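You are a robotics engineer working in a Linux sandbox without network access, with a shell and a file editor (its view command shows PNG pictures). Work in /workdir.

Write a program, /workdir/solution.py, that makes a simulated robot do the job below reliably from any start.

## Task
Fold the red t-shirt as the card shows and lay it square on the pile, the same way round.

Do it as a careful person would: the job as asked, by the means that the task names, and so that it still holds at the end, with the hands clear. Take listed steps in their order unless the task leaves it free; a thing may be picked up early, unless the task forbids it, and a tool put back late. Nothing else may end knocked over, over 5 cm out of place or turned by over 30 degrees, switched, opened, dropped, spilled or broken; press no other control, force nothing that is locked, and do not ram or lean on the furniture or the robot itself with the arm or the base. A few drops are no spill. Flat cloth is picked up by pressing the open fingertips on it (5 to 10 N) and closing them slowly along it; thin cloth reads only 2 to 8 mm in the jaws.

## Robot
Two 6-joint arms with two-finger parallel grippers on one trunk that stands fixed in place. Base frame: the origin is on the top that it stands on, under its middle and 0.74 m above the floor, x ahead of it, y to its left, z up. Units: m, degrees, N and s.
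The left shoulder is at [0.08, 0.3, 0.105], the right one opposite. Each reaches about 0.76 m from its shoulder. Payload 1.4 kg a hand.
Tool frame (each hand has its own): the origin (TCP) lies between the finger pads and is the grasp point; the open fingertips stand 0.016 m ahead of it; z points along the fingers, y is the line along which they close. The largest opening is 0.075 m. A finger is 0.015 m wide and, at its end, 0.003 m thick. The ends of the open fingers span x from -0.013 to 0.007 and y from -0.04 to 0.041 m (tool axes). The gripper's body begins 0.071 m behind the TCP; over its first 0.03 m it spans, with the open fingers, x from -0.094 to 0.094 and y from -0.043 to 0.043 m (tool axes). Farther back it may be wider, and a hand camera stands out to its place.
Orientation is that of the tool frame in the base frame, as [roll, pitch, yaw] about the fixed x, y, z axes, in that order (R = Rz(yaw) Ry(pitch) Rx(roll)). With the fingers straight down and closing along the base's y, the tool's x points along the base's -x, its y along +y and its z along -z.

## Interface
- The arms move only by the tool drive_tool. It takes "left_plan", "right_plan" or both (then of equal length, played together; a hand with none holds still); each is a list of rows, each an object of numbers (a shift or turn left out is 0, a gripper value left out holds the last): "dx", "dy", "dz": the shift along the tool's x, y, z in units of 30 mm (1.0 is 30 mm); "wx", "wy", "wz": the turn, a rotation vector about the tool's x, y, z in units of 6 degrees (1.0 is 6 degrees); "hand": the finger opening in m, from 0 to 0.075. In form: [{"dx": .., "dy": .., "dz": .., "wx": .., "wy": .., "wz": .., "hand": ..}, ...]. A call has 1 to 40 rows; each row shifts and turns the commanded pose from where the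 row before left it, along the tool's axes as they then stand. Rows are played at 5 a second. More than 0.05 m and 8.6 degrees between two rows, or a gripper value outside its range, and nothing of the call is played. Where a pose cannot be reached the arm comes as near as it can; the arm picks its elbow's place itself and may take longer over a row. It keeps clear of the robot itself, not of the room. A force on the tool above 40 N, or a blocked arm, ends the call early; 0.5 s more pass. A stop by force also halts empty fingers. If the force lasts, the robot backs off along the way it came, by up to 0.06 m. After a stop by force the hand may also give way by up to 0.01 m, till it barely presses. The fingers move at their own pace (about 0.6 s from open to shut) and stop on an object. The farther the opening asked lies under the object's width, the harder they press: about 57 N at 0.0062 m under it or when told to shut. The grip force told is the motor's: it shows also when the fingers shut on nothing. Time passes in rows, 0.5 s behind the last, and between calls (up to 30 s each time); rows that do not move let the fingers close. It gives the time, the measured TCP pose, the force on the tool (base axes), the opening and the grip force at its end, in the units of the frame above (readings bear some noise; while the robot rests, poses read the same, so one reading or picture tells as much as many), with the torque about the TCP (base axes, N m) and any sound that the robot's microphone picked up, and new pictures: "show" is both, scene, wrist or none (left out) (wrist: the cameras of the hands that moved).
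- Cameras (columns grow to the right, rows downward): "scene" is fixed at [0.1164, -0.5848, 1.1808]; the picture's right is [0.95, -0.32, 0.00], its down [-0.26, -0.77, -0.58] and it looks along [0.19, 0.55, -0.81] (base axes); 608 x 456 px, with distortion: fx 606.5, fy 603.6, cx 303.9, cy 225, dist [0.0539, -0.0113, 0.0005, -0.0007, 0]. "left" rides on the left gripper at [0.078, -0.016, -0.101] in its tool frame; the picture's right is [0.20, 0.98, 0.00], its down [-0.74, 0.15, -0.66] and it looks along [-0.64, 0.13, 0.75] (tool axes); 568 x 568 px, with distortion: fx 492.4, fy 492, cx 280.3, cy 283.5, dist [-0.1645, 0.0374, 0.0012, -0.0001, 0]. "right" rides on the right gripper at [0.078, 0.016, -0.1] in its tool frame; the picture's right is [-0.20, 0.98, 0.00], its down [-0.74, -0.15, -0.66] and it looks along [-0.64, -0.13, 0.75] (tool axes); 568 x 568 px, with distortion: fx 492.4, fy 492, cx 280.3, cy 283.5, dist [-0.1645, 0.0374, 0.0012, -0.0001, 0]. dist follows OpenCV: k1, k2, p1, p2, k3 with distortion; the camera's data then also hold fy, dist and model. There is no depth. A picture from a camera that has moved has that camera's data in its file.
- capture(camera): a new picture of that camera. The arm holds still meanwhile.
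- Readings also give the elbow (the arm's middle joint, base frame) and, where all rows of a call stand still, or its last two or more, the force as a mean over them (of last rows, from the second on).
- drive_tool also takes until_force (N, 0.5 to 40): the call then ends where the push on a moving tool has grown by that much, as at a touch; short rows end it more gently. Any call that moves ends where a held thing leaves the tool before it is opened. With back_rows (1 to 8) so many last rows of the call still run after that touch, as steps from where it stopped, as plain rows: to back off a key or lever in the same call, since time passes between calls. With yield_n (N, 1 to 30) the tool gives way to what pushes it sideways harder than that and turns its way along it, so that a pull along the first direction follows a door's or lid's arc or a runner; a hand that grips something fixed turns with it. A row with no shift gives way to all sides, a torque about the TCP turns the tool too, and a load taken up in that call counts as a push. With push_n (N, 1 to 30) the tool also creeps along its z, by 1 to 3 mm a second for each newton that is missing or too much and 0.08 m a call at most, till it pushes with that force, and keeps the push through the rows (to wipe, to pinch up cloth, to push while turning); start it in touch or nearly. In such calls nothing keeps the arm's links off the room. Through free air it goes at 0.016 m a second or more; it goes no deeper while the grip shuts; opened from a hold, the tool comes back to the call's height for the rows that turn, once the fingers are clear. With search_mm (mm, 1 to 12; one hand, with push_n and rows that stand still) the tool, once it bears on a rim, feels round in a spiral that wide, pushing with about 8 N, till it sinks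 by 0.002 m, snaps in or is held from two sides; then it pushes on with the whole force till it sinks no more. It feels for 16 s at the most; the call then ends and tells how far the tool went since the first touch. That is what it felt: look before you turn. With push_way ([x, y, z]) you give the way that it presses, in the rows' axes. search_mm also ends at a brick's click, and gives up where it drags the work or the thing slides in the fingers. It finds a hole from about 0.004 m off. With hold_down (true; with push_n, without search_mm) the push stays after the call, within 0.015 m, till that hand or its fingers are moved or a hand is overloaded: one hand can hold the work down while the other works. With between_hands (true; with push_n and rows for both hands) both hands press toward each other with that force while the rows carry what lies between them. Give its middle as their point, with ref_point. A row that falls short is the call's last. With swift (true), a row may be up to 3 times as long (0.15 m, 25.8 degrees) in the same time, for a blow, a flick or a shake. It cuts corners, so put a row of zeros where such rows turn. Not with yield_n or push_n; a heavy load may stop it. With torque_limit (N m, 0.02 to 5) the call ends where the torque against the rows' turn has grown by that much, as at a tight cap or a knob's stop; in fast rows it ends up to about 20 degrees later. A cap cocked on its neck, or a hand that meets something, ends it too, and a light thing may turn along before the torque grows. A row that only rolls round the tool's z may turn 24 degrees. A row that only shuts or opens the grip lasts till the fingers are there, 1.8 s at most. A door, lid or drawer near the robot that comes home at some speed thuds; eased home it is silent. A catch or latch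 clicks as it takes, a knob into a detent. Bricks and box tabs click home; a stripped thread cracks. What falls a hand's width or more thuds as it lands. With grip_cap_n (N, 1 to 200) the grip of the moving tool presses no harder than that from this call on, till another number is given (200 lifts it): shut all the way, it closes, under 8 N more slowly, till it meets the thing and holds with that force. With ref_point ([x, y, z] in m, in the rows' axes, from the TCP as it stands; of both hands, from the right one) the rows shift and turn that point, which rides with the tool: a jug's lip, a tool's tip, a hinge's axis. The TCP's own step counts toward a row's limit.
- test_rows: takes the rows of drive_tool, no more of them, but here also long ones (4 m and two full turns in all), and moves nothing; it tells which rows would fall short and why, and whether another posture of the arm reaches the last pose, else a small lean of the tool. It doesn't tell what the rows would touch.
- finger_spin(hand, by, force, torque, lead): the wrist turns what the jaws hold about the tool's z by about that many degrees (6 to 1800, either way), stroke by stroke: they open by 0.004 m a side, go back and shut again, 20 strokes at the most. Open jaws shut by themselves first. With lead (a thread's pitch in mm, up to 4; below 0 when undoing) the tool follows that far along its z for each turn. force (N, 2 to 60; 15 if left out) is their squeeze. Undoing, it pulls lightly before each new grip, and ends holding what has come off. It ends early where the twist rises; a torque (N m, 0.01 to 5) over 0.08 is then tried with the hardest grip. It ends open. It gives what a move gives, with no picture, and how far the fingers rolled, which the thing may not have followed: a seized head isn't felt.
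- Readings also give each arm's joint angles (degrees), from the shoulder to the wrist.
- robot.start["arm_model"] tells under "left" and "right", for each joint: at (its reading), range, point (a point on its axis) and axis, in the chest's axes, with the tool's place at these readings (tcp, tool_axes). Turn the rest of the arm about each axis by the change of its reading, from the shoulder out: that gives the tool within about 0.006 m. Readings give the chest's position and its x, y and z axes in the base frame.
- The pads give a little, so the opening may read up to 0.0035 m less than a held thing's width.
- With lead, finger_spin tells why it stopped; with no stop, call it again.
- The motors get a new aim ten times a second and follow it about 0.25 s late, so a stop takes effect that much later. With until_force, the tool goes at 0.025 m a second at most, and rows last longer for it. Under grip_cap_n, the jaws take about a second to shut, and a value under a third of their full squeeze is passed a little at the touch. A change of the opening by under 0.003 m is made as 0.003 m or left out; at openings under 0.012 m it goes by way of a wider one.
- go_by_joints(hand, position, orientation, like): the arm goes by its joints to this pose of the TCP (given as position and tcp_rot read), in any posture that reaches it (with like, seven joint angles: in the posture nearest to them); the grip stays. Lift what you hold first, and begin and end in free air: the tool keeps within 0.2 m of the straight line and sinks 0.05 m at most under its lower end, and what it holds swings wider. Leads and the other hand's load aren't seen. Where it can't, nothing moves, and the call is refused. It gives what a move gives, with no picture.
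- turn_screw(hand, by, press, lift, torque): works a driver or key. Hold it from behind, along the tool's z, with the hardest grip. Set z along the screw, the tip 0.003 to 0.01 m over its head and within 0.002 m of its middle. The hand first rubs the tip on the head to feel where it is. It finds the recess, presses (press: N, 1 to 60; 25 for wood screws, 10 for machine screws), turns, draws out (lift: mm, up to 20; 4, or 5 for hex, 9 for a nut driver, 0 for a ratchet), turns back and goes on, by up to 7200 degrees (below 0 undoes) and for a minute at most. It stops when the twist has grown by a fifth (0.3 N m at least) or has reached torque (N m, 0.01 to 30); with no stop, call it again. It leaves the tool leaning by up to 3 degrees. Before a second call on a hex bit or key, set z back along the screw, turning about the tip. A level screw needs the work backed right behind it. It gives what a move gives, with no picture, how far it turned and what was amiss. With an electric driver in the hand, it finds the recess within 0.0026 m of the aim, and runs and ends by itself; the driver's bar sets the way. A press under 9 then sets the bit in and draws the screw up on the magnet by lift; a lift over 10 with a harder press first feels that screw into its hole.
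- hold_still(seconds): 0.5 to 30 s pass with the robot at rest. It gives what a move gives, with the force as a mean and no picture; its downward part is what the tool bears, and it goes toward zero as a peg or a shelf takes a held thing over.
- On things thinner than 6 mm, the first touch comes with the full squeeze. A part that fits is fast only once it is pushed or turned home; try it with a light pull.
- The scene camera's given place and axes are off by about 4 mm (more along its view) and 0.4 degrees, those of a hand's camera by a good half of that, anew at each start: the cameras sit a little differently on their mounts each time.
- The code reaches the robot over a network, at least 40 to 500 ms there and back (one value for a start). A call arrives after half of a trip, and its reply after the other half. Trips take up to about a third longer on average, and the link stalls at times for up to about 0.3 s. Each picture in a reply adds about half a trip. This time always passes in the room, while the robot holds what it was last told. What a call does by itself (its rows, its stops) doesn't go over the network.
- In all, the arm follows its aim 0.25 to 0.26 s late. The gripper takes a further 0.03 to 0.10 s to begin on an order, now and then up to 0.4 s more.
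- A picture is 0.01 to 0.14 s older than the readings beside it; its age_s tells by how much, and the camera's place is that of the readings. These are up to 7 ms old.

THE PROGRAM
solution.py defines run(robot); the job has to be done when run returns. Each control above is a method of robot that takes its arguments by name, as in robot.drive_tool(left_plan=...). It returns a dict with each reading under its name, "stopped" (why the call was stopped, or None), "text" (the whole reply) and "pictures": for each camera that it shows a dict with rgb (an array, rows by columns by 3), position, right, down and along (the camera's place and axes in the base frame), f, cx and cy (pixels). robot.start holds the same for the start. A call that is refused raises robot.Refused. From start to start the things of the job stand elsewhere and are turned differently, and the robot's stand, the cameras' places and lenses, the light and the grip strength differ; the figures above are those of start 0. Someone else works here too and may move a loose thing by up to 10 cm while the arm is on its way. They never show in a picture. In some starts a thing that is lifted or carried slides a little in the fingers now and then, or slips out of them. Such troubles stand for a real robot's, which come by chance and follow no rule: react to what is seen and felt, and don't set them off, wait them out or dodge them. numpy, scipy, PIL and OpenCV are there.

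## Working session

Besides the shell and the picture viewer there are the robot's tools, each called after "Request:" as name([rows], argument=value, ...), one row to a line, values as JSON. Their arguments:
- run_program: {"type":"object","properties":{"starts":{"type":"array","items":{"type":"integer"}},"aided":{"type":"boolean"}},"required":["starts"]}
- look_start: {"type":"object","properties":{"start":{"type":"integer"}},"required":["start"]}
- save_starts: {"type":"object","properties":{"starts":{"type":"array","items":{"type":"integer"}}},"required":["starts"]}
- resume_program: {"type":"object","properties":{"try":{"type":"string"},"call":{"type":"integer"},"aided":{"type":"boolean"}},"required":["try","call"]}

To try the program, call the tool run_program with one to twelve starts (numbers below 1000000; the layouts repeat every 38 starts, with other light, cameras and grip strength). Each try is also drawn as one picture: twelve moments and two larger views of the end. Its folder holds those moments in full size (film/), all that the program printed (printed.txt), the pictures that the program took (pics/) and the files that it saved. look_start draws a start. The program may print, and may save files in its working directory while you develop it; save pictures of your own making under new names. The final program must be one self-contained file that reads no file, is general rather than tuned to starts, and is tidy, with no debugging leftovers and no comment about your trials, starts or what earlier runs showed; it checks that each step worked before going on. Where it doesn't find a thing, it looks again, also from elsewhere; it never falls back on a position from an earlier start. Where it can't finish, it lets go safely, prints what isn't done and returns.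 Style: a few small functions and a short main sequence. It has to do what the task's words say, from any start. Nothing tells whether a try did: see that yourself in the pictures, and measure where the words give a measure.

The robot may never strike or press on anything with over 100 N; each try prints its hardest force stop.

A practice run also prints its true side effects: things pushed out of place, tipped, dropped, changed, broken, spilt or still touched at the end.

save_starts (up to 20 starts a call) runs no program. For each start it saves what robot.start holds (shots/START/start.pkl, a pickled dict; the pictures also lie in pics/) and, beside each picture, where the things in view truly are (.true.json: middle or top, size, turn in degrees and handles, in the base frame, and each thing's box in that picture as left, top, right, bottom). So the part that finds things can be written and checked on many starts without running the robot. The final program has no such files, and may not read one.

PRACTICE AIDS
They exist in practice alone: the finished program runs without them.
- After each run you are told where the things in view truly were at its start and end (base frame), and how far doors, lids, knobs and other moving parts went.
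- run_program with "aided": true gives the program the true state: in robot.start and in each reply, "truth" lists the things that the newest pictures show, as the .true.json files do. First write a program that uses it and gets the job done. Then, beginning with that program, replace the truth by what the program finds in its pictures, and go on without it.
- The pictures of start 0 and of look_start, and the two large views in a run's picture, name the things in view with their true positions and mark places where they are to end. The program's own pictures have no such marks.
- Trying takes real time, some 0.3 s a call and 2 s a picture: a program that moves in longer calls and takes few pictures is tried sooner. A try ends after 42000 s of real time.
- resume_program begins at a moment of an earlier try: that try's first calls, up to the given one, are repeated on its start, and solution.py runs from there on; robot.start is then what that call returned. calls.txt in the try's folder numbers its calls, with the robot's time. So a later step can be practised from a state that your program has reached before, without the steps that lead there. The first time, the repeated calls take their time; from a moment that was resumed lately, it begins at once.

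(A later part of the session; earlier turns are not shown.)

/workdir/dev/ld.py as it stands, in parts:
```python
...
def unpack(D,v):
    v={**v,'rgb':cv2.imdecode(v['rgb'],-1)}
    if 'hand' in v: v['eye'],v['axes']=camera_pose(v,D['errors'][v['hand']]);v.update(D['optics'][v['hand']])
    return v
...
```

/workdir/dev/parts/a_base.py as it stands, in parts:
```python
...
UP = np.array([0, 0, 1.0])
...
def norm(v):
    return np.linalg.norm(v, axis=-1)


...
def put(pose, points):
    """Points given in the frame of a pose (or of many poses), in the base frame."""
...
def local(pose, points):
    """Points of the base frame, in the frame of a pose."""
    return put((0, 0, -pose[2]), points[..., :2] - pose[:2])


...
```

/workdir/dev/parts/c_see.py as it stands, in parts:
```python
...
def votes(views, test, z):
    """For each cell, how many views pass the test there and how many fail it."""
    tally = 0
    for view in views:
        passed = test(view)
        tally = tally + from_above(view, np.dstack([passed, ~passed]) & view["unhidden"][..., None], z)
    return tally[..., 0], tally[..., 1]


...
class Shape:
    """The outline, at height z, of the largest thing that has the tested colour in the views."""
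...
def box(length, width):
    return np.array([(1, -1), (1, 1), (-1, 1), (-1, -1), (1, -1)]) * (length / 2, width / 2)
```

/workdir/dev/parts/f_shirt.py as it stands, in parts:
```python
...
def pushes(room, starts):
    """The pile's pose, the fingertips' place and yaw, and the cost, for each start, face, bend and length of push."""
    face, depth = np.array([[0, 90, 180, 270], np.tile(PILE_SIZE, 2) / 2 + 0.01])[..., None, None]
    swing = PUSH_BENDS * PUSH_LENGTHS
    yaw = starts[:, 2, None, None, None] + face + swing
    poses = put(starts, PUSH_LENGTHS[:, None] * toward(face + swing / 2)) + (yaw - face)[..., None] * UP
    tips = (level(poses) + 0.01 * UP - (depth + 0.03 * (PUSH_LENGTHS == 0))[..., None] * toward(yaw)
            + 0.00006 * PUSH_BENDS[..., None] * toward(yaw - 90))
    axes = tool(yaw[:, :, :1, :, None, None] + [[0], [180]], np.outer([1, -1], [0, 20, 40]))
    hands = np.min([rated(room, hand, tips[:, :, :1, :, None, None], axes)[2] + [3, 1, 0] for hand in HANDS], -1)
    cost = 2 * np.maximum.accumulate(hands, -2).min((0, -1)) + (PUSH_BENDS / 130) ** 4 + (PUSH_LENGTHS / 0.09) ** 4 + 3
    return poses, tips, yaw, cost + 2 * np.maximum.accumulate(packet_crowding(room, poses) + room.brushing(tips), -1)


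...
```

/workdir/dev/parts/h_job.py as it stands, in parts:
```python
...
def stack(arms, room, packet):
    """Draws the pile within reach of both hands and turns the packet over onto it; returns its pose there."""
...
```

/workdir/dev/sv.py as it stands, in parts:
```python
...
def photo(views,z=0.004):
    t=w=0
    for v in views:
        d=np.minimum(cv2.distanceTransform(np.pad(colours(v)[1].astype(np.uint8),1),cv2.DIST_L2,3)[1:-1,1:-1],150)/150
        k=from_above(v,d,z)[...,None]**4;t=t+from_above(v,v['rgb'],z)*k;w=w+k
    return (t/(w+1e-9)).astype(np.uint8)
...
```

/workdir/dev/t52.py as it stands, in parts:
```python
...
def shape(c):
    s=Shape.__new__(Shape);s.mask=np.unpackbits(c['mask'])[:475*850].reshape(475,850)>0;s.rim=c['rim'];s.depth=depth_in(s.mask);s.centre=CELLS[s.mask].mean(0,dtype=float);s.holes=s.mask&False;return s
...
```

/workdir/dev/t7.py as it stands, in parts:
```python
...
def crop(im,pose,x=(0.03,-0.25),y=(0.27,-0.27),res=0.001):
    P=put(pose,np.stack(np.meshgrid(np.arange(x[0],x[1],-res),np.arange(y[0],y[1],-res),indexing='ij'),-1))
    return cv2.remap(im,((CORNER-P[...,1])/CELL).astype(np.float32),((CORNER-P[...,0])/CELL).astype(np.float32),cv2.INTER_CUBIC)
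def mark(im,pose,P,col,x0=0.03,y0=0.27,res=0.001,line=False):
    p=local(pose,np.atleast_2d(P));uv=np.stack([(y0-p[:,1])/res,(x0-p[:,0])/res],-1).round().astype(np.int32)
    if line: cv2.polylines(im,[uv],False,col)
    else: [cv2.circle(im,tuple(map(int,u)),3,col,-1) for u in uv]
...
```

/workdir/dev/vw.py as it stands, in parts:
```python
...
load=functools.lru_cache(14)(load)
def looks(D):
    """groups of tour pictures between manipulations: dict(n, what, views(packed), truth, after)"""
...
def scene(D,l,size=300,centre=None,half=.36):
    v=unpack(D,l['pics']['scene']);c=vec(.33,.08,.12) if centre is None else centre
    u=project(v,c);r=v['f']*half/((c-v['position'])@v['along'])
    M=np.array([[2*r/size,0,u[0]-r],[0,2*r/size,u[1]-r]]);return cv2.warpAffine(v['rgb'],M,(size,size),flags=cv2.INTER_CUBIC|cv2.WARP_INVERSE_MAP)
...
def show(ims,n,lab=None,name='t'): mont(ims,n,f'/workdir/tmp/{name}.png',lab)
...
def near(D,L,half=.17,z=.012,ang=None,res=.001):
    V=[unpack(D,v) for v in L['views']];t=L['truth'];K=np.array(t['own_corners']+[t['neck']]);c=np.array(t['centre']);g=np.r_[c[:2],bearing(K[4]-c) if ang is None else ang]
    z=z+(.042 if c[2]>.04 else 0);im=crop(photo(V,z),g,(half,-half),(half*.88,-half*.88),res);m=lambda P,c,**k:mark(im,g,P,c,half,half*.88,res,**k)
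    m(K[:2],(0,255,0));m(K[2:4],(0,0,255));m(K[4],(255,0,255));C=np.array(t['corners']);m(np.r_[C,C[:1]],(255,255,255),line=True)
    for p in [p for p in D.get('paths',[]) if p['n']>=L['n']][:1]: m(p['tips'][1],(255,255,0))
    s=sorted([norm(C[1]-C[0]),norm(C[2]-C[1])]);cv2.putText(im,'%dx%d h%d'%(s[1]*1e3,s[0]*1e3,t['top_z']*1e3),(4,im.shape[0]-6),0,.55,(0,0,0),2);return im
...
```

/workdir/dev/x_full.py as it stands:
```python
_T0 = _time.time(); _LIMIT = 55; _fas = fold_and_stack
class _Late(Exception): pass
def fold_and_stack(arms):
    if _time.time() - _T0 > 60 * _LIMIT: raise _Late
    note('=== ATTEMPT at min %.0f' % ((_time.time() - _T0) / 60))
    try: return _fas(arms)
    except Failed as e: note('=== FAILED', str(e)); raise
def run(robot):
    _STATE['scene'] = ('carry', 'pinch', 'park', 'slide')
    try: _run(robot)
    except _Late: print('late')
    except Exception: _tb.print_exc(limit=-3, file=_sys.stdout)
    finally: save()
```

Request:
run_program(starts=[195,192,201,216,224], aided=true)

```text
start 195: the program ran to its end; ended at 256 s after 131 calls; force stops 0; side effects: none; picture: runs/039_start195/film.png
truly, at the start (base frame, m): red t-shirt middle [0.248, 0.111, 0.028], its own corners (two of the hem, then the upper outer ends) [[0.281, 0.054, 0.002], [0.321, 0.137, 0.002], [0.318, 0.177, 0.001], [0.222, 0.021, 0.001]], the middle of its top edge [0.191, 0.196, 0.002], 20% lying open; folded blue t-shirt middle [0.465, 0.383, 0.031], turned 36.0 degrees; folded yellow t-shirt middle [0.469, 0.4, 0.01], turned 33.0 degrees; folding card middle [0.281, 0.651, 0.133], turned 37.0 degrees
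truly, at the end (base frame, m): red t-shirt middle [0.265, -0.003, 0.027], its own corners (two of the hem, then the upper outer ends) [[0.328, -0.037, 0.002], [0.314, 0.026, 0.018], [0.219, 0.029, 0.017], [0.243, -0.057, 0.001]], the middle of its top edge [0.202, 0.045, 0.002], 16% lying open; folded blue t-shirt middle [0.478, 0.368, 0.031], turned 43.0 degrees; folded yellow t-shirt middle [0.466, 0.374, 0.01], turned 43.0 degrees; folding card middle [0.281, 0.651, 0.133], turned 37.0 degrees
dock [  0.354   0.244 147.646] [  0.355   0.25  145.779]
home [  0.452   0.385 127.376] [  0.466   0.37  133.852]

start 192: the program ran to its end; ended at 321 s after 149 calls; force stops 0; side effects: none; picture: runs/039_start192/film.png
truly, at the start (base frame, m): red t-shirt middle [0.321, 0.199, 0.028], its own corners (two of the hem, then the upper outer ends) [[0.36, 0.146, 0.002], [0.39, 0.233, 0.002], [0.382, 0.273, 0.001], [0.306, 0.106, 0.001]], the middle of its top edge [0.254, 0.276, 0.002], 20% lying open; folded blue t-shirt middle [0.6, 0.401, 0.031], turned 15.0 degrees; folded yellow t-shirt middle [0.603, 0.409, 0.01], turned 13.0 degrees; folding card middle [0.292, 0.614, 0.133], turned 45.0 degrees
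truly, at the end (base frame, m): red t-shirt middle [0.244, -0.065, 0.026], its own corners (two of the hem, then the upper outer ends) [[0.26, -0.04, 0.006], [0.238, 0.017, 0.002], [0.219, -0.002, 0.001], [0.339, -0.014, 0.001]], the middle of its top edge [0.153, -0.076, 0.002], 19% lying open; folding card middle [0.292, 0.614, 0.133], turned 45.0 degrees; folded blue t-shirt middle [0.6, 0.387, 0.031], turned 19.0 degrees; folded yellow t-shirt middle [0.589, 0.395, 0.01], turned 19.0 degrees
dock [  0.369   0.228 142.43 ] [  0.375   0.23  143.805]
home [  0.607   0.407 106.814] [  0.607   0.395 110.764]

start 201: the program ran to its end; ended at 428 s after 206 calls; force stops 0; side effects: none; picture: runs/039_start201/film.png
truly, at the start (base frame, m): red t-shirt middle [0.224, -0.164, 0.028], its own corners (two of the hem, then the upper outer ends) [[0.159, -0.154, 0.002], [0.198, -0.237, 0.002], [0.232, -0.26, 0.001], [0.17, -0.088, 0.001]], the middle of its top edge [0.325, -0.172, 0.002], 20% lying open; wash basket middle [0.545, 0.37, 0.043], turned -88.0 degrees; folding card middle [0.471, -0.475, 0.133], turned -93.0 degrees; folded blue t-shirt middle [0.189, -0.544, 0.031], turned -115.0 degrees; folded yellow t-shirt middle [0.193, -0.55, 0.01], turned -118.0 degrees
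truly, at the end (base frame, m): red t-shirt middle [0.245, 0.164, 0.025], its own corners (two of the hem, then the upper outer ends) [[0.245, 0.119, 0.006], [0.288, 0.114, 0.002], [0.335, 0.143, 0.001], [0.182, 0.072, 0.001]], the middle of its top edge [0.21, 0.198, 0.006], 19% lying open; folded blue t-shirt middle [0.211, -0.557, 0.031], turned -111.0 degrees; folding card middle [0.471, -0.475, 0.133], turned -93.0 degrees; folded yellow t-shirt middle [0.207, -0.548, 0.01], turned -110.0 degrees; wash basket middle [0.545, 0.37, 0.043], turned -88.0 degrees
dock [ 0.315 -0.107 -4.072] [  0.311  -0.124 -11.088]
home [  0.192  -0.545 -24.081] [  0.207  -0.559 -20.205]

start 216: the program ran to its end; ended at 407 s after 150 calls; force stops 0; side effects: none; picture: runs/039_start216/film.png
truly, at the start (base frame, m): red t-shirt middle [0.231, -0.242, 0.028], its own corners (two of the hem, then the upper outer ends) [[0.166, -0.233, 0.002], [0.206, -0.315, 0.002], [0.239, -0.338, 0.001], [0.176, -0.166, 0.001]], the middle of its top edge [0.332, -0.25, 0.002], 21% lying open; wash basket middle [0.545, 0.32, 0.043], turned -88.0 degrees; folding card middle [0.56, -0.577, 0.133], turned -87.0 degrees; folded blue t-shirt middle [0.202, -0.588, 0.031], turned -109.0 degrees; folded yellow t-shirt middle [0.208, -0.596, 0.01], turned -112.0 degrees
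truly, at the end (base frame, m): red t-shirt middle [0.256, 0.131, 0.027], its own corners (two of the hem, then the upper outer ends) [[0.243, 0.107, 0.005], [0.268, 0.085, 0.029], [0.303, 0.091, 0.025], [0.19, 0.076, 0.001]], the middle of its top edge [0.32, 0.142, 0.002], 18% lying open; folded blue t-shirt middle [0.216, -0.599, 0.031], turned -110.0 degrees; folded yellow t-shirt middle [0.229, -0.597, 0.01], turned -108.0 degrees; wash basket middle [0.545, 0.32, 0.043], turned -88.0 degrees; folding card middle [0.56, -0.577, 0.133], turned -87.0 degrees
dock [ 0.321 -0.144 -8.699] [  0.319  -0.151 -11.165]
home [  0.202  -0.584 -18.685] [  0.215  -0.596 -19.035]

start 224: the program ran to its end; ended at 311 s after 140 calls; force stops 0; side effects: none; picture: runs/039_start224/film.png
truly, at the start (base frame, m): red t-shirt middle [0.214, -0.082, 0.028], its own corners (two of the hem, then the upper outer ends) [[0.158, -0.047, 0.002], [0.161, -0.139, 0.002], [0.182, -0.174, 0.001], [0.195, 0.009, 0.001]], the middle of its top edge [0.304, -0.131, 0.002], 21% lying open; folding card middle [0.529, -0.455, 0.133], turned -98.0 degrees; wash basket middle [0.545, 0.42, 0.043], turned -88.0 degrees; folded blue t-shirt middle [0.165, -0.505, 0.031], turned -55.0 degrees; folded yellow t-shirt middle [0.176, -0.508, 0.01], turned -58.0 degrees
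truly, at the end (base frame, m): red t-shirt middle [0.329, 0.236, 0.029], its own corners (two of the hem, then the upper outer ends) [[0.244, 0.201, 0.001], [0.248, 0.187, 0.014], [0.324, 0.208, 0.007], [0.276, 0.268, 0.001]], the middle of its top edge [0.403, 0.228, 0.001], 18% lying open; folded blue t-shirt middle [0.17, -0.517, 0.031], turned -47.0 degrees; folded yellow t-shirt middle [0.179, -0.518, 0.01], turned -48.0 degrees; folding card middle [0.529, -0.455, 0.133], turned -98.0 degrees; wash basket middle [0.545, 0.42, 0.043], turned -88.0 degrees
dock [ 0.336 -0.166 75.802] [ 0.327 -0.173 66.478]
home [ 0.156 -0.507 35.62 ] [ 0.162 -0.519 44.764]
```

```bash
cd /workdir/dev; sed -i 's|np.tile(PILE_SIZE, 2) / 2 + 0.01\]|np.tile(PILE_SIZE, 2) / 2 + 0.013]|' parts/f_shirt.py; cp -r parts old1/parts_040; cat parts/*.py harness.py x_log.py x_full.py > ../solution.py; python -m pyflakes ../solution.py 2>/dev/null | head; df -h /workdir | tail -1
```

```text
/dev/vda        252G  7.2G   75G   9% /
```

Request:
run_program(starts=[231,232,233,235,239,240,244,248,250,254,259,262], aided=true)

```text
start 231: the program ran to its end; ended at 731 s after 300 calls; force stops 0; side effects: none; picture: runs/040_start231/film.png
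truly, at the start (base frame, m): red t-shirt middle [0.344, 0.15, 0.028], its own corners (two of the hem, then the upper outer ends) [[0.389, 0.102, 0.002], [0.409, 0.192, 0.002], [0.397, 0.231, 0.001], [0.34, 0.057, 0.001]], the middle of its top edge [0.269, 0.219, 0.002], 21% lying open; folded blue t-shirt middle [0.57, 0.436, 0.031], turned 29.0 degrees; folded yellow t-shirt middle [0.573, 0.448, 0.01], turned 26.0 degrees; folding card middle [0.28, 0.578, 0.133], turned 37.0 degrees
truly, at the end (base frame, m): red t-shirt middle [0.612, 0.407, 0.054], its own corners (two of the hem, then the upper outer ends) [[0.515, 0.419, 0.048], [0.665, 0.513, 0.017], [0.542, 0.457, 0.051], [0.614, 0.427, 0.054]], the middle of its top edge [0.537, 0.515, 0.037], 31% lying open; folding card middle [0.28, 0.578, 0.133], turned 37.0 degrees; folded yellow t-shirt middle [0.591, 0.416, 0.01], turned 38.0 degrees; folded blue t-shirt middle [0.607, 0.406, 0.031], turned 36.0 degrees
The shirt is folded and lies on the pile.

start 232: the program ran to its end; ended at 1508 s after 672 calls; force stops 0; side effects: none; picture: runs/040_start232/film.png
truly, at the start (base frame, m): red t-shirt middle [0.333, 0.266, 0.028], its own corners (two of the hem, then the upper outer ends) [[0.343, 0.202, 0.002], [0.41, 0.264, 0.002], [0.422, 0.304, 0.001], [0.277, 0.192, 0.001]], the middle of its top edge [0.309, 0.366, 0.002], 20% lying open; folded blue t-shirt middle [0.547, 0.376, 0.031], turned 79.0 degrees; folded yellow t-shirt middle [0.542, 0.387, 0.01], turned 76.0 degrees; folding card middle [0.296, 0.616, 0.133], turned 51.0 degrees
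truly, at the end (base frame, m): red t-shirt middle [0.312, 0.062, -0.003], its own corners (two of the hem, then the upper outer ends) [[0.055, 0.121, 0.02], [0.252, -0.094, 0.021], [0.422, -0.012, -0.14], [0.34, 0.254, 0.002]], the middle of its top edge [0.482, 0.144, 0.003], 71% lying open; folded blue t-shirt middle [0.47, 0.419, 0.031], turned 49.0 degrees; folded yellow t-shirt middle [0.457, 0.433, 0.01], turned 48.0 degrees; folding card middle [0.296, 0.616, 0.133], turned 51.0 degrees
#120 ['let_go', 'hang_and_lay'] left hand out of reach, approached as far as the arm can: row 1 (row 1: the arm can't take that pose from this posture; short by 0.0 m and 3.0 degrees
Letting go: the folded shirt is not square or not of the pile's size
#435 ['press_on', 'pinch'] right hand out of reach, approached as far as the arm can: row 4 (row 4: the arm would meet the robot's body; short by 0.005 m and 0.0 degrees)
#436 ['press_on', 'pinch'] right hand out of reach, approached as far as the arm can: row 1 (row 1: the arm would meet the robot's body; short by 0.007 m and 1.0 degrees)
#437 ['pinch', 'hang_and_lay'] right hand out of reach, approached as far as the arm can: row 1 (row 1: the arm would meet the robot's body; short by 0.007 m and 1.0 degrees)
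Looking again: the fingers shut on no cloth
Letting go: the shirt would not lie flat
late

start 233: the program ran to its end; ended at 941 s after 456 calls; force stops 0; side effects: none; picture: runs/040_start233/film.png
truly, at the start (base frame, m): red t-shirt middle [0.248, 0.111, 0.028], its own corners (two of the hem, then the upper outer ends) [[0.281, 0.054, 0.002], [0.321, 0.137, 0.002], [0.318, 0.177, 0.001], [0.222, 0.021, 0.001]], the middle of its top edge [0.191, 0.196, 0.002], 20% lying open; folded blue t-shirt middle [0.465, 0.383, 0.031], turned 36.0 degrees; folded yellow t-shirt middle [0.469, 0.4, 0.01], turned 33.0 degrees; folding card middle [0.281, 0.651, 0.133], turned 37.0 degrees
truly, at the end (base frame, m): red t-shirt middle [0.38, 0.264, 0.054], its own corners (two of the hem, then the upper outer ends) [[0.282, 0.252, 0.049], [0.381, 0.366, 0.046], [0.303, 0.315, 0.043], [0.382, 0.292, 0.046]], the middle of its top edge [0.282, 0.324, 0.031], 30% lying open; folded blue t-shirt middle [0.386, 0.263, 0.031], turned 60.0 degrees; folded yellow t-shirt middle [0.368, 0.273, 0.01], turned 55.0 degrees; folding card middle [0.281, 0.651, 0.133], turned 37.0 degrees
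#114 ['carry', 'hang_and_lay'] left hand out of reach, approached as far as the arm can: row 20 (row 20: the arm would meet the robot's body; short by 0.015 m and 2.0 degrees)
#115 ['carry', 'hang_and_lay'] left hand out of reach, approached as far as the arm can: row 1 (row 1: the arm would meet the robot's body; short by 0.039 m and 8.0 degrees)
#116 ['carry', 'hang_and_lay'] left hand out of reach, approached as far as the arm can: row 1 (row 1: the arm would meet the robot's body; short by 0.062 m and 11.0 degrees)
#117 ['carry', 'hang_and_lay'] left hand out of reach, approached as far as the arm can: row 1 (row 1: the arm would meet the robot's body; short by 0.087 m and 14.0 degrees)
#118 ['carry', 'hang_and_lay'] left hand out of reach, approached as far as the arm can: row 1 (row 1: the arm would meet the robot's body; short by 0.104 m and 17.0 degrees)
#119 ['carry', 'hang_and_lay'] left hand out of reach, approached as far as the arm can: row 1 (row 1: the arm would meet the robot's body; short by 0.133 m and 20.0 degrees)
Letting go: row 1 steps farther than a row can; nothing moved
#371 ['press_on', 'pinch'] left hand out of reach, approached as far as the arm can: row 2 (row 2: the arm would meet the robot's body; short by 0.004 m and 1.0 degrees)
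#372 ['press_on', 'pinch'] left hand out of reach, approached as far as the arm can: row 3 (row 3: the arm would meet the robot's body; short by 0.012 m and 2.0 degrees)
#373 ['pinch', 'fold_over'] left hand out of reach, approached as far as the arm can: row 1 (row 1: the arm would meet the robot's body; short by 0.015 m and 2.0 degrees)
Letting go: the shirt on the pile is not neat
late

start 235: the program ran to its end; ended at 693 s after 294 calls; force stops 1, the hardest at 40 N; side effects: none; picture: runs/040_start235/film.png
truly, at the start (base frame, m): red t-shirt middle [0.363, 0.13, 0.028], its own corners (two of the hem, then the upper outer ends) [[0.384, 0.068, 0.002], [0.44, 0.14, 0.002], [0.446, 0.181, 0.001], [0.319, 0.048, 0.001]], the middle of its top edge [0.325, 0.225, 0.002], 21% lying open; folded blue t-shirt middle [0.622, 0.33, 0.031], turned 41.0 degrees; folded yellow t-shirt middle [0.624, 0.346, 0.01], turned 39.0 degrees; folding card middle [0.316, 0.602, 0.133], turned 64.0 degrees
truly, at the end (base frame, m): red t-shirt middle [0.635, 0.311, 0.056], its own corners (two of the hem, then the upper outer ends) [[0.536, 0.345, 0.045], [0.643, 0.404, 0.051], [0.566, 0.337, 0.058], [0.631, 0.344, 0.047]], the middle of its top edge [0.56, 0.408, 0.043], 29% lying open; folding card middle [0.316, 0.602, 0.133], turned 64.0 degrees; folded yellow t-shirt middle [0.619, 0.327, 0.01], turned 36.0 degrees; folded blue t-shirt middle [0.627, 0.319, 0.031], turned 37.0 degrees
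#201 ['press_on', 'bring'] stopped in row 5 (left hand): the force on the tool passed its limit at 40 N (the readings are from after the stop); the commanded pose is now the mea
Looking again: stopped in row 5 (left hand): the force on the tool passed its limit at 40 N (the readings are from after the stop); the commanded pose is now the measured one
The shirt is folded and lies on the pile.

start 239: the program ran to its end; ended at 1693 s after 779 calls; force stops 1, the hardest at 40 N; side effects: none; picture: runs/040_start239/film.png
truly, at the start (base frame, m): red t-shirt middle [0.224, -0.164, 0.028], its own corners (two of the hem, then the upper outer ends) [[0.159, -0.154, 0.002], [0.198, -0.237, 0.002], [0.232, -0.26, 0.001], [0.17, -0.088, 0.001]], the middle of its top edge [0.325, -0.172, 0.002], 20% lying open; wash basket middle [0.545, 0.37, 0.043], turned -88.0 degrees; folding card middle [0.471, -0.475, 0.133], turned -93.0 degrees; folded blue t-shirt middle [0.189, -0.544, 0.031], turned -115.0 degrees; folded yellow t-shirt middle [0.193, -0.55, 0.01], turned -118.0 degrees
truly, at the end (base frame, m): red t-shirt middle [0.208, -0.548, 0.055], its own corners (two of the hem, then the upper outer ends) [[0.299, -0.515, 0.045], [0.239, -0.617, 0.044], [0.29, -0.521, 0.062], [0.256, -0.591, 0.043]], the middle of its top edge [0.318, -0.597, 0.034], 29% lying open; folded blue t-shirt middle [0.21, -0.548, 0.031], turned -111.0 degrees; folded yellow t-shirt middle [0.222, -0.544, 0.01], turned -110.0 degrees; folding card middle [0.471, -0.475, 0.133], turned -93.0 degrees; wash basket middle [0.561, 0.387, 0.043], turned -85.0 degrees
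Letting go: the folded shirt is not square or not of the pile's size
#339 ['press_on', 'pinch'] stopped in row 5 (left hand): the force on the tool passed its limit at 40 N (the readings are from after the stop); the commanded pose is now the mea
Looking again: stopped in row 5 (left hand): the force on the tool passed its limit at 40 N (the readings are from after the stop); the commanded pose is now the measured one
#514 ['carry', 'hang_and_lay'] left hand out of reach, approached as far as the arm can: row 27 (row 27: the arm would meet the other arm; short by 0.003 m and 0.0 degrees)
#515 ['let_go', 'hang_and_lay'] left hand out of reach, approached as far as the arm can: row 1 (row 1: the arm would meet the other arm; short by 0.003 m and 0.0 degrees)
The shirt is folded and lies on the pile.

start 240: the program ran to its end; ended at 686 s after 331 calls; force stops 0; side effects: none; picture: runs/040_start240/film.png
truly, at the start (base frame, m): red t-shirt middle [0.183, 0.076, 0.028], its own corners (two of the hem, then the upper outer ends) [[0.213, 0.018, 0.002], [0.258, 0.098, 0.002], [0.257, 0.139, 0.001], [0.153, -0.012, 0.001]], the middle of its top edge [0.13, 0.163, 0.002], 20% lying open; folded blue t-shirt middle [0.501, 0.257, 0.031], turned 67.0 degrees; folded yellow t-shirt middle [0.494, 0.268, 0.01], turned 65.0 degrees; folding card middle [0.271, 0.511, 0.133], turned 36.0 degrees
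truly, at the end (base frame, m): red t-shirt middle [0.498, 0.241, 0.055], its own corners (two of the hem, then the upper outer ends) [[0.4, 0.219, 0.044], [0.486, 0.323, 0.052], [0.428, 0.239, 0.06], [0.479, 0.292, 0.046]], the middle of its top edge [0.384, 0.287, 0.044], 29% lying open; folding card middle [0.271, 0.511, 0.133], turned 36.0 degrees; folded blue t-shirt middle [0.49, 0.245, 0.031], turned 62.0 degrees
The shirt is folded and lies on the pile.

start 244: the program ran to its end; ended at 617 s after 294 calls; force stops 0; side effects: none; picture: runs/040_start244/film.png
truly, at the start (base frame, m): red t-shirt middle [0.309, 0.195, 0.028], its own corners (two of the hem, then the upper outer ends) [[0.361, 0.155, 0.002], [0.366, 0.247, 0.002], [0.347, 0.284, 0.001], [0.321, 0.102, 0.001]], the middle of its top edge [0.223, 0.25, 0.002], 21% lying open; folded blue t-shirt middle [0.448, 0.417, 0.031], turned 45.0 degrees; folded yellow t-shirt middle [0.446, 0.431, 0.01], turned 42.0 degrees; folding card middle [0.297, 0.652, 0.133], turned 40.0 degrees
truly, at the end (base frame, m): red t-shirt middle [0.467, 0.402, 0.053], its own corners (two of the hem, then the upper outer ends) [[0.378, 0.388, 0.052], [0.491, 0.506, 0.024], [0.392, 0.444, 0.043], [0.435, 0.45, 0.043]], the middle of its top edge [0.388, 0.491, 0.014], 29% lying open; folded yellow t-shirt middle [0.451, 0.392, 0.01], turned 52.0 degrees; folded blue t-shirt middle [0.485, 0.385, 0.031], turned 55.0 degrees; folding card middle [0.297, 0.652, 0.133], turned 40.0 degrees
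The shirt is folded and lies on the pile.

start 248: the program ran to its end; ended at 689 s after 319 calls; force stops 1, the hardest at 40 N; side effects: none; picture: runs/040_start248/film.png
truly, at the start (base frame, m): red t-shirt middle [0.283, 0.213, 0.028], its own corners (two of the hem, then the upper outer ends) [[0.323, 0.161, 0.002], [0.353, 0.248, 0.002], [0.345, 0.288, 0.001], [0.269, 0.121, 0.001]], the middle of its top edge [0.216, 0.29, 0.002], 20% lying open; folded blue t-shirt middle [0.558, 0.541, 0.031], turned 72.0 degrees; folded yellow t-shirt middle [0.553, 0.554, 0.01], turned 70.0 degrees; folding card middle [0.28, 0.715, 0.133], turned 49.0 degrees
truly, at the end (base frame, m): red t-shirt middle [0.572, 0.511, 0.055], its own corners (two of the hem, then the upper outer ends) [[0.495, 0.485, 0.046], [0.529, 0.6, 0.044], [0.493, 0.493, 0.06], [0.541, 0.538, 0.05]], the middle of its top edge [0.448, 0.554, 0.032], 29% lying open; folding card middle [0.28, 0.715, 0.133], turned 49.0 degrees; folded yellow t-shirt middle [0.559, 0.514, 0.01], turned 69.0 degrees; folded blue t-shirt middle [0.57, 0.516, 0.031], turned 69.0 degrees
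#216 ['press_on', 'bring'] stopped in row 5 (left hand): the force on the tool passed its limit at 40 N (the readings are from after the stop); the commanded pose is now the mea
Looking again: stopped in row 5 (left hand): the force on the tool passed its limit at 40 N (the readings are from after the stop); the commanded pose is now the measured one
The shirt is folded and lies on the pile.

start 250: the program ran to its end; ended at 671 s after 282 calls; force stops 0; side effects: none; picture: runs/040_start250/film.png
truly, at the start (base frame, m): red t-shirt middle [0.316, 0.189, 0.028], its own corners (two of the hem, then the upper outer ends) [[0.367, 0.148, 0.002], [0.375, 0.239, 0.002], [0.357, 0.276, 0.001], [0.324, 0.096, 0.001]], the middle of its top edge [0.232, 0.247, 0.002], 20% lying open; folded blue t-shirt middle [0.604, 0.353, 0.031], turned 46.0 degrees; folded yellow t-shirt middle [0.602, 0.366, 0.01], turned 43.0 degrees; folding card middle [0.42, 0.71, 0.133], turned 27.0 degrees
truly, at the end (base frame, m): red t-shirt middle [0.603, 0.347, 0.054], its own corners (two of the hem, then the upper outer ends) [[0.533, 0.366, 0.043], [0.611, 0.438, 0.043], [0.523, 0.395, 0.043], [0.59, 0.391, 0.047]], the middle of its top edge [0.508, 0.444, 0.034], 32% lying open; folded yellow t-shirt middle [0.589, 0.356, 0.01], turned 40.0 degrees; folded blue t-shirt middle [0.602, 0.348, 0.031], turned 37.0 degrees
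The shirt is folded and lies on the pile.

start 254: the program ran to its end; ended at 652 s after 297 calls; force stops 0; side effects: none; picture: runs/040_start254/film.png
truly, at the start (base frame, m): red t-shirt middle [0.231, -0.242, 0.028], its own corners (two of the hem, then the upper outer ends) [[0.166, -0.233, 0.002], [0.206, -0.315, 0.002], [0.239, -0.338, 0.001], [0.176, -0.166, 0.001]], the middle of its top edge [0.332, -0.25, 0.002], 21% lying open; wash basket middle [0.545, 0.32, 0.043], turned -88.0 degrees; folding card middle [0.56, -0.577, 0.133], turned -87.0 degrees; folded blue t-shirt middle [0.202, -0.588, 0.031], turned -109.0 degrees; folded yellow t-shirt middle [0.208, -0.596, 0.01], turned -112.0 degrees
truly, at the end (base frame, m): red t-shirt middle [0.207, -0.593, 0.057], its own corners (two of the hem, then the upper outer ends) [[0.283, -0.555, 0.05], [0.232, -0.666, 0.048], [0.239, -0.592, 0.055], [0.265, -0.649, 0.053]], the middle of its top edge [0.318, -0.645, 0.043], 29% lying open; folded blue t-shirt middle [0.219, -0.594, 0.031], turned -110.0 degrees; folded yellow t-shirt middle [0.233, -0.589, 0.01], turned -112.0 degrees; wash basket middle [0.545, 0.32, 0.043], turned -88.0 degrees; folding card middle [0.56, -0.577, 0.133], turned -87.0 degrees
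The shirt is folded and lies on the pile.

start 259: the program ran to its end; ended at 639 s after 293 calls; force stops 0; side effects: none; picture: runs/040_start259/film.png
truly, at the start (base frame, m): red t-shirt middle [0.298, 0.071, 0.028], its own corners (two of the hem, then the upper outer ends) [[0.33, 0.015, 0.002], [0.371, 0.097, 0.002], [0.368, 0.138, 0.001], [0.272, -0.018, 0.001]], the middle of its top edge [0.241, 0.156, 0.002], 20% lying open; folded blue t-shirt middle [0.48, 0.239, 0.031], turned 32.0 degrees; folded yellow t-shirt middle [0.484, 0.254, 0.01], turned 29.0 degrees; folding card middle [0.353, 0.582, 0.133], turned 40.0 degrees
truly, at the end (base frame, m): red t-shirt middle [0.489, 0.216, 0.056], its own corners (two of the hem, then the upper outer ends) [[0.399, 0.262, 0.043], [0.498, 0.309, 0.05], [0.422, 0.21, 0.068], [0.514, 0.264, 0.059]], the middle of its top edge [0.424, 0.31, 0.043], 26% lying open; folded yellow t-shirt middle [0.465, 0.239, 0.01], turned 37.0 degrees; folded blue t-shirt middle [0.478, 0.223, 0.031], turned 37.0 degrees; folding card middle [0.353, 0.582, 0.133], turned 40.0 degrees
The shirt is folded and lies on the pile.

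start 262: the program ran to its end; ended at 1590 s after 718 calls; force stops 2, the hardest at 40 N; side effects: none; picture: runs/040_start262/film.png
truly, at the start (base frame, m): red t-shirt middle [0.214, -0.082, 0.028], its own corners (two of the hem, then the upper outer ends) [[0.158, -0.047, 0.002], [0.161, -0.139, 0.002], [0.182, -0.174, 0.001], [0.195, 0.009, 0.001]], the middle of its top edge [0.304, -0.131, 0.002], 21% lying open; folding card middle [0.529, -0.455, 0.133], turned -98.0 degrees; wash basket middle [0.545, 0.42, 0.043], turned -88.0 degrees; folded blue t-shirt middle [0.165, -0.505, 0.031], turned -55.0 degrees
truly, at the end (base frame, m): red t-shirt middle [0.359, -0.171, 0.055], its own corners (two of the hem, then the upper outer ends) [[0.285, -0.087, 0.052], [0.455, -0.136, 0.037], [0.355, -0.096, 0.06], [0.319, -0.109, 0.051]], the middle of its top edge [0.394, -0.064, 0.043], 30% lying open; folded blue t-shirt middle [0.35, -0.158, 0.031], turned -17.0 degrees; folded yellow t-shirt middle [0.359, -0.152, 0.01], turned -20.0 degrees; folding card middle [0.529, -0.455, 0.133], turned -98.0 degrees; wash basket middle [0.545, 0.42, 0.043], turned -88.0 degrees
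#61 ['press_on', 'pinch'] stopped in row 5 (right hand): the force on the tool passed its limit at 40 N (the readings are from after the stop); the commanded pose is now the me
Looking again: stopped in row 5 (right hand): the force on the tool passed its limit at 40 N (the readings are from after the stop); the commanded pose is now the measured one
#75 ['press_on', 'pinch'] stopped in row 5 (left hand): the force on the tool passed its limit at 40 N (the readings are from after the stop); the commanded pose is now the mea
Looking again: stopped in row 5 (left hand): the force on the tool passed its limit at 40 N (the readings are from after the stop); the commanded pose is now the measured one
Letting go: the first side is not folded in straight
Letting go: the first side is not folded in straight
#536 ['let_go', 'hang_and_lay'] right hand out of reach, approached as far as the arm can: row 1 (row 1: the arm can't take that pose from this posture; short by 0.0 m and 3.0 degree
Letting go: the shirt on the pile is not neat
late
```

```bash
cd /workdir/dev; cat t44.py; sed -n 40,60p vw.py; ls ../runs/040_start231/film | tail -4; cat > t64.py <<'E'
# last look at the stack, and the first after the flip
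from vw import *
no=int(sys.argv[1]);ims=[];lab=[]
def flat(V,g,z,half=.15,res=.001):
    a=np.arange(half,-half,-res);P=put(g,np.stack(np.meshgrid(a,a,indexing='ij'),-1))+z*UP;t=w=0
    for v in V:
        u=pixels(v,P).astype(np.float32);d=np.minimum(cv2.distanceTransform(np.pad(v['unhidden'].astype(np.uint8),1),cv2.DIST_L2,3)[1:-1,1:-1],100)/100
        k=cv2.remap(d,u,None,cv2.INTER_LINEAR)[...,None]**6;t=t+cv2.remap(v['rgb'],u,None,cv2.INTER_LINEAR)*k;w=w+k
    return (t/(w+1e-9)).astype(np.uint8)
E
cat parts/c_see.py
```

```text
# packet, on pile first, final
from vw import *
no=int(sys.argv[1]);ims=[];lab=[]
for s in map(int,sys.argv[2:]):
    D=load(f'{no:03d}_start{s}');Ls=looks(D);on=[i for i,L in enumerate(Ls) if L['truth'] and L['truth']['centre'][2]>.04];k=[i for i,L in enumerate(Ls) if L['after']=='hem'][-1]
    for i in [k]+([on[0]-1,on[0],on[-1]] if on else [len(Ls)-1]*3):
        ims.append(near(D,Ls[i],.16,res=.0009));lab.append('%d/%d %s'%(s,i,Ls[i]['after']))
    l=[l for l in D['log'] if 'scene' in l['pics']][-1];ims.append(scene(D,l,ims[-1].shape[0],np.array(Ls[-1]['truth']['centre']),.17));lab.append('')
show(ims,5,lab)
    V=[unpack(D,v) for v in L['views']];t=L['truth'];K=np.array(t['own_corners']+[t['neck']]);c=np.array(t['centre']);g=np.r_[c[:2],bearing(K[4]-c) if ang is None else ang]
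    z=z+(.042 if c[2]>.04 else 0);im=crop(photo(V,z),g,(half,-half),(half*.88,-half*.88),res);m=lambda P,c,**k:mark(im,g,P,c,half,half*.88,res,**k)
    m(K[:2],(0,255,0));m(K[2:4],(0,0,255));m(K[4],(255,0,255));C=np.array(t['corners']);m(np.r_[C,C[:1]],(255,255,255),line=True)
    for p in [p for p in D.get('paths',[]) if p['n']>=L['n']][:1]: m(p['tips'][1],(255,255,0))
    s=sorted([norm(C[1]-C[0]),norm(C[2]-C[1])]);cv2.putText(im,'%dx%d h%d'%(s[1]*1e3,s[0]*1e3,t['top_z']*1e3),(4,im.shape[0]-6),0,.55,(0,0,0),2);return im
def room_of(D,n):
    r=Room.__new__(Room);r.__dict__.update(D['room']);b=troom.LY[n%38]['folded blue t-shirt'];r.pile=np.r_[b["centre"][:2],wrap(b["yaw"]+90)];r.free=depth_in(depth_in(r.free|(np.abs(local(r.pile,CELLS)[...,:2])<(.135,.115)).all(-1))>-.02)>.02;r.keep_off(r.pile);return r
08_689s.png
09_694s.png
10_715s.png
11_731s.png
# ------------------------------------------------------------------------------------------------------ vision

CELL, CORNER = 0.002, 0.85
CELLS = np.stack(np.meshgrid(CORNER - CELL * np.arange(475), CORNER - CELL * np.arange(850), [0.0], indexing="ij"),
                 -1)[:, :, 0].astype(np.float32)


def at(chart, points):
    """A table chart's values in the cells under the points."""
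    row, column = [np.clip(((CORNER - points[..., k]) / CELL + 0.5).astype(int), 0, chart.shape[k] - 1) for k in (0, 1)]
    return chart[row, column]


def depth_in(mask):
    """Distance of each cell from the mask's border, negative outside."""
    inside, outside = [cv2.distanceTransform(m.astype(np.uint8), cv2.DIST_L2, 5) for m in (mask, ~mask)]
    return (np.maximum(inside - 0.5, 0) - np.maximum(outside - 0.5, 0)) * CELL


def stout(mask, radius):
    """A mask without its thin parts."""
    return depth_in(depth_in(mask) > radius) > -radius


def from_above(view, image, z, cells=CELLS):
    """An image of a view, charted onto the level plane at height z."""
    ray = (cells.astype(np.float32) + (z * UP - view["eye"]).astype(np.float32)) @ view["axes"].astype(np.float32)
    x, y = [ray[..., k] / np.maximum(ray[..., 2], 1e-3) for k in (0, 1)]
    k1, k2, p1, p2, _ = map(float, view["dist"])
    r = np.minimum(x * x + y * y, 1.2)
    bulge = 1 + k1 * r + k2 * r * r
    column = view["cx"] + view["f"] * (x * bulge + 2 * p1 * x * y + p2 * (r + 2 * x * x))
    row = view["cy"] + view["fy"] * (y * bulge + p1 * (r + 2 * y * y) + 2 * p2 * x * y)
    column, row = np.clip([column, row], -2, 2000).astype(np.float32)
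    return cv2.remap(image.astype(np.float32), column, row, cv2.INTER_LINEAR)


def tints(view, blur=0.8):
    """Logarithms of red over green, blue over green, and green."""
    shares = (cv2.GaussianBlur(view["rgb"], (0, 0), blur) + np.float32(4)) / np.float32(view["white"] + 4)
    red, green, blue = np.moveaxis(np.log(shares), -1, 0)
    return red - green, blue - green, green


def is_red(view):
    return tints(view)[0] > 0.39


def is_blue(view):
    red, blue, _ = tints(view)
    return (blue - red > 0.35) & (blue > 0.06)


def votes(views, test, z):
    """For each cell, how many views pass the test there and how many fail it."""
    tally = 0
    for view in views:
        passed = test(view)
        tally = tally + from_above(view, np.dstack([passed, ~passed]) & view["unhidden"][..., None], z)
    return tally[..., 0], tally[..., 1]


def relief(views, cells, levels):
    """For each cell, the level at which the views agree best on the cloth's weave, and how well they do."""
    weaves, scores = [], []
    for view in views:
        red = np.log(view["rgb"][..., 0].astype(np.float32) + 8)
        weave = cv2.GaussianBlur(red, (0, 0), 0.9) - cv2.GaussianBlur(red, (0, 0), 4)
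        weave /= np.sqrt(cv2.GaussianBlur(weave ** 2, (0, 0), 5) + 1e-5)
        weaves.append(np.dstack([weave, np.ones_like(weave)]) * view["unhidden"][..., None])
    for z in levels:
        charts = np.array([from_above(view, weave, z, cells) for view, weave in zip(views, weaves)])
        pairs = cv2.GaussianBlur(charts.sum(0) ** 2 - (charts ** 2).sum(0), (0, 0), 6)
        scores.append(pairs[..., 0] / (pairs[..., 1] + 0.6))
    return levels[np.argmax(scores, 0)], np.max(scores, 0)


class Shape:
    """The outline, at height z, of the largest thing that has the tested colour in the views."""

    def __init__(self, views, test, z, doubt=0.0):
        yes, no = votes(views, test, z)
        coloured = ndimage.binary_opening((yes > 0.5) & (no < 0.5 + doubt * yes))
        self.views, self.test, self.z, self.unseen = views, test, z, yes + no < 0.5
        self.mask = ndimage.binary_fill_holes(largest(coloured, yes))
        if self.mask.sum() * CELL ** 2 < 0.005:
            raise Failed("a shirt was not found")
        self.holes = self.mask & (yes < 0.5) & (no > 0.5)
        self.depth, self.centre = depth_in(self.mask), CELLS[self.mask].mean(0, dtype=float)
        cells = max(cv2.findContours(self.mask.astype(np.uint8), cv2.RETR_EXTERNAL, cv2.CHAIN_APPROX_NONE)[0], key=len)
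        self.rim = ndimage.gaussian_filter1d(CELLS[cells[:, 0, 1], cells[:, 0, 0]].astype(float), 1.5, 0, mode="wrap")

    def inside(self, points):
        cells = [(CORNER - points[..., k]) / CELL for k in (0, 1)]
        return ndimage.map_coordinates(self.depth, cells, order=1, mode="nearest")

    def strayed(self, views):
        """The share of the colour that newer views show near the shape, but well outside it."""
        yes = votes(views, self.test, self.z)[0]
        return yes[(-0.13 < self.depth) & (self.depth < -0.03)].sum() / (yes[self.depth > -0.13].sum() + 500)

    def edge(self, point, inward):
        """Where a line through the point, going inward, enters the shape."""
        line = point + np.arange(-0.04, 0.07, 0.001)[:, None] * inward
        within = self.inside(line) > 0
        if within[0] or not within.any():
            raise Missed("the shirt's edge is not where it should be")
        return line[within.argmax()]

    def extreme(self, pose, direction, x=(-1, 1), y=(-1, 1)):
        """The rim's farthest point in a direction, within the given ranges, all in the frame of a pose."""
        p = local(pose, self.rim)
        p = p[(x[0] < p[:, 0]) & (p[:, 0] < x[1]) & (y[0] < p[:, 1]) & (p[:, 1] < y[1])]
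        if not len(p):
            raise Failed("the shirt is not where it should be")
        return p[dot(p, vec(*direction)).argmax()]

    def tips(self, radius=0.03):
        """The rim's corners, the directions in which they point, and their angles."""
        cells = CELLS[self.mask]
        round_ = [cells[near] for near in cKDTree(cells).query_ball_point(self.rim, radius)]
        share = np.array([len(near) for near in round_]) * CELL ** 2 / (np.pi * radius ** 2)
        share = ndimage.gaussian_filter1d(share, 2, mode="wrap")
        corners = np.flatnonzero((share == ndimage.minimum_filter1d(share, 31, mode="wrap")) & (share < 0.42))
        return self.rim[corners], unit(self.rim[corners] - [round_[k].mean(0) for k in corners]), 360 * share[corners]

    def border(self, pose, side, xs):
        """How far the rim lies from a pose's x axis, on one side of it, at each of xs."""
        return np.array([side * self.extreme(pose, (0, side), x=(x - 0.008, x + 0.008))[1] for x in xs])

    def misfit(self, poses, points, normals, scale=0.007):
        """From 0 where the outline lies on the rim to 1 where it is far outside, and more where it is within."""
        depths = self.inside(put(poses, points + np.array([-0.006, 0.006, 0.018])[:, None, None] * normals))
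        misses = (depths[..., :2, :] - [[0.006], [-0.006]]) ** 2
        return (misses / (misses + scale ** 2)).mean((-1, -2)) + 2 * (depths[..., 2, :] > 0).mean(-1)

    def fit(self, outline, near=None, within=(0.1, 0.1, 30)):
        """The pose at which a piece of outline best lies on the rim, and its misfit."""
        points, normals = along(outline)
        if near is None:
            rim, outward = along(self.rim, 0.01)
            k = np.linspace(0, len(points) - 1, 9).astype(int)[1:-1]
            angles = (bearing(outward)[:, None] - bearing(normals[k])).ravel()
            places = np.repeat(rim, len(k), 0) - dot(turn(UP, angles), np.tile(points[k], (len(rim), 1))[:, None])
            poses = np.c_[places[:, :2], angles]
        else:
            offsets = grid(*[np.linspace(-1, 1, 11)] * 3) * within
            poses = np.c_[put(near, offsets[:, :2])[:, :2], near[2] + offsets[:, 2]]
        middle = points.mean(0)
        poses[:, :2], points = put(poses, middle)[:, :2], points - middle
        poses = poses[np.argsort(self.misfit(poses, points, normals, 0.012))[:12]]
        for size in np.repeat([0.003, 0.0015, 0.0007], 3):
            tried = poses[:, None] + size * grid(*[[0, -1, 1]] * 3) * [1, 1, 400]
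            miss = self.misfit(tried, points, normals)
            poses = tried[np.arange(len(poses)), miss.argmin(1)]
        return shifted(poses[miss.min(1).argmin()], *-middle[:2]), miss.min()


def along(corners, step=0.012):
    """Evenly spaced points and outward normals along a line of corners that runs anticlockwise."""
    corners = put((0, 0, 0), corners)
    way = np.r_[0, np.cumsum(norm(np.diff(corners, axis=0)))]
    marks = np.arange(step / 2, way[-1], step)
    behind, points, ahead = [np.stack([np.interp(marks + d, way, c) for c in corners.T], -1)
                             for d in (-step / 2, 0, step / 2)]
    return points, np.cross(unit(ahead - behind), UP)


def beyond(pose, size, points):
    """How far points lie outside a rectangle; negative within it."""
    return (np.abs(local(pose, points)[..., :2]) - np.divide(size, 2)).max(-1)


def box(length, width):
    return np.array([(1, -1), (1, 1), (-1, 1), (-1, -1), (1, -1)]) * (length / 2, width / 2)
```

```bash
cd /workdir/dev; cat > t64.py <<'E'
# packet before the flip, first and last look at the stack (frame of the true blue), scene zoom
from vw import *
no=int(sys.argv[1]);ims=[];lab=[]
def blue_at(D,n,c='blue'):
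    return next((np.r_[t['centre'][:2],t['yaw']+90] for l in sorted(D['log'],key=lambda l:abs(l['n']-n-2)) if l['pics'] for t in l['truth'] or [] if c in t['name']),None)
for s in map(int,sys.argv[2:]):
    D=load(f'{no:03d}_start{s}');Ls=looks(D);on=[i for i,L in enumerate(Ls) if L['truth'] and L['truth']['centre'][2]>.04]
    ims.append(near(D,Ls[on[0]-1],.16,res=.001));lab.append('%d/%d'%(s,on[0]-1));o=[]
    for i in (on[0],on[-1]):
        L=Ls[i];g=blue_at(D,L['n']);V=[unpack(D,v) for v in L['views']];t=L['truth'];K=np.array(t['own_corners']+[t['neck']]);half=.16
        im=crop(photo(V,.052),g,(half,-half),(half*.88,-half*.88),.001);m=lambda P,c,**k:mark(im,g,P,c,half,half*.88,.001,**k)
        m(K[:2],(0,255,0));m(K[2:4],(0,0,255));m(K[4],(255,0,255));m(put(g,box(.22,.18)),(0,255,255),line=True);m(put(blue_at(D,L['n'],'yellow'),box(.22,.18)),(255,255,0),line=True)
        p=local(g,Shape(V,is_red,.052,.1).rim)*1e3;o+=['| +x %d -x %d +y %d -y %d top %d'%(p[:,0].max()-110,-p[:,0].min()-110,p[:,1].max()-90,-p[:,1].min()-90,t['top_z']*1e3-42)]
        ims.append(im);lab.append(str(i))
    C=np.array(t['corners']);print(s,*o,'size',np.sort([norm(C[1]-C[0]),norm(C[2]-C[1])]).round(3),'neck',(local(g,K[4])[:2]*1e3).round())
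    l=[l for l in D['log'] if 'scene' in l['pics']][-1];ims.append(scene(D,l,ims[-1].shape[0],np.array(Ls[-1]['truth']['centre']),.17));lab.append('')
show(ims,4,lab)
E
python t64.py 40 231 235 239 240 244
```

```text
231 | +x 22 -x -1 +y 4 -y 17 top 41 | +x 24 -x -6 +y 2 -y 15 top 42 size [0.16  0.195] neck [129.  -7.]
235 | +x 9 -x 14 +y 9 -y 15 top 40 | +x 8 -x 6 +y 3 -y 14 top 42 size [0.176 0.199] neck [111.  -0.]
239 | +x 8 -x -2 +y 4 -y 7 top 42 | +x 19 -x -5 +y 5 -y 5 top 41 size [0.164 0.211] neck [118.  -7.]
240 | +x 18 -x 5 +y 6 -y 11 top 38 | +x 20 -x 3 +y 5 -y 13 top 34 size [0.169 0.194] neck [113.  13.]
244 | +x 45 -x -31 +y 8 -y 23 top 37 | +x 40 -x -35 +y 6 -y 19 top 41 size [0.153 0.196] neck [140. -31.]
```

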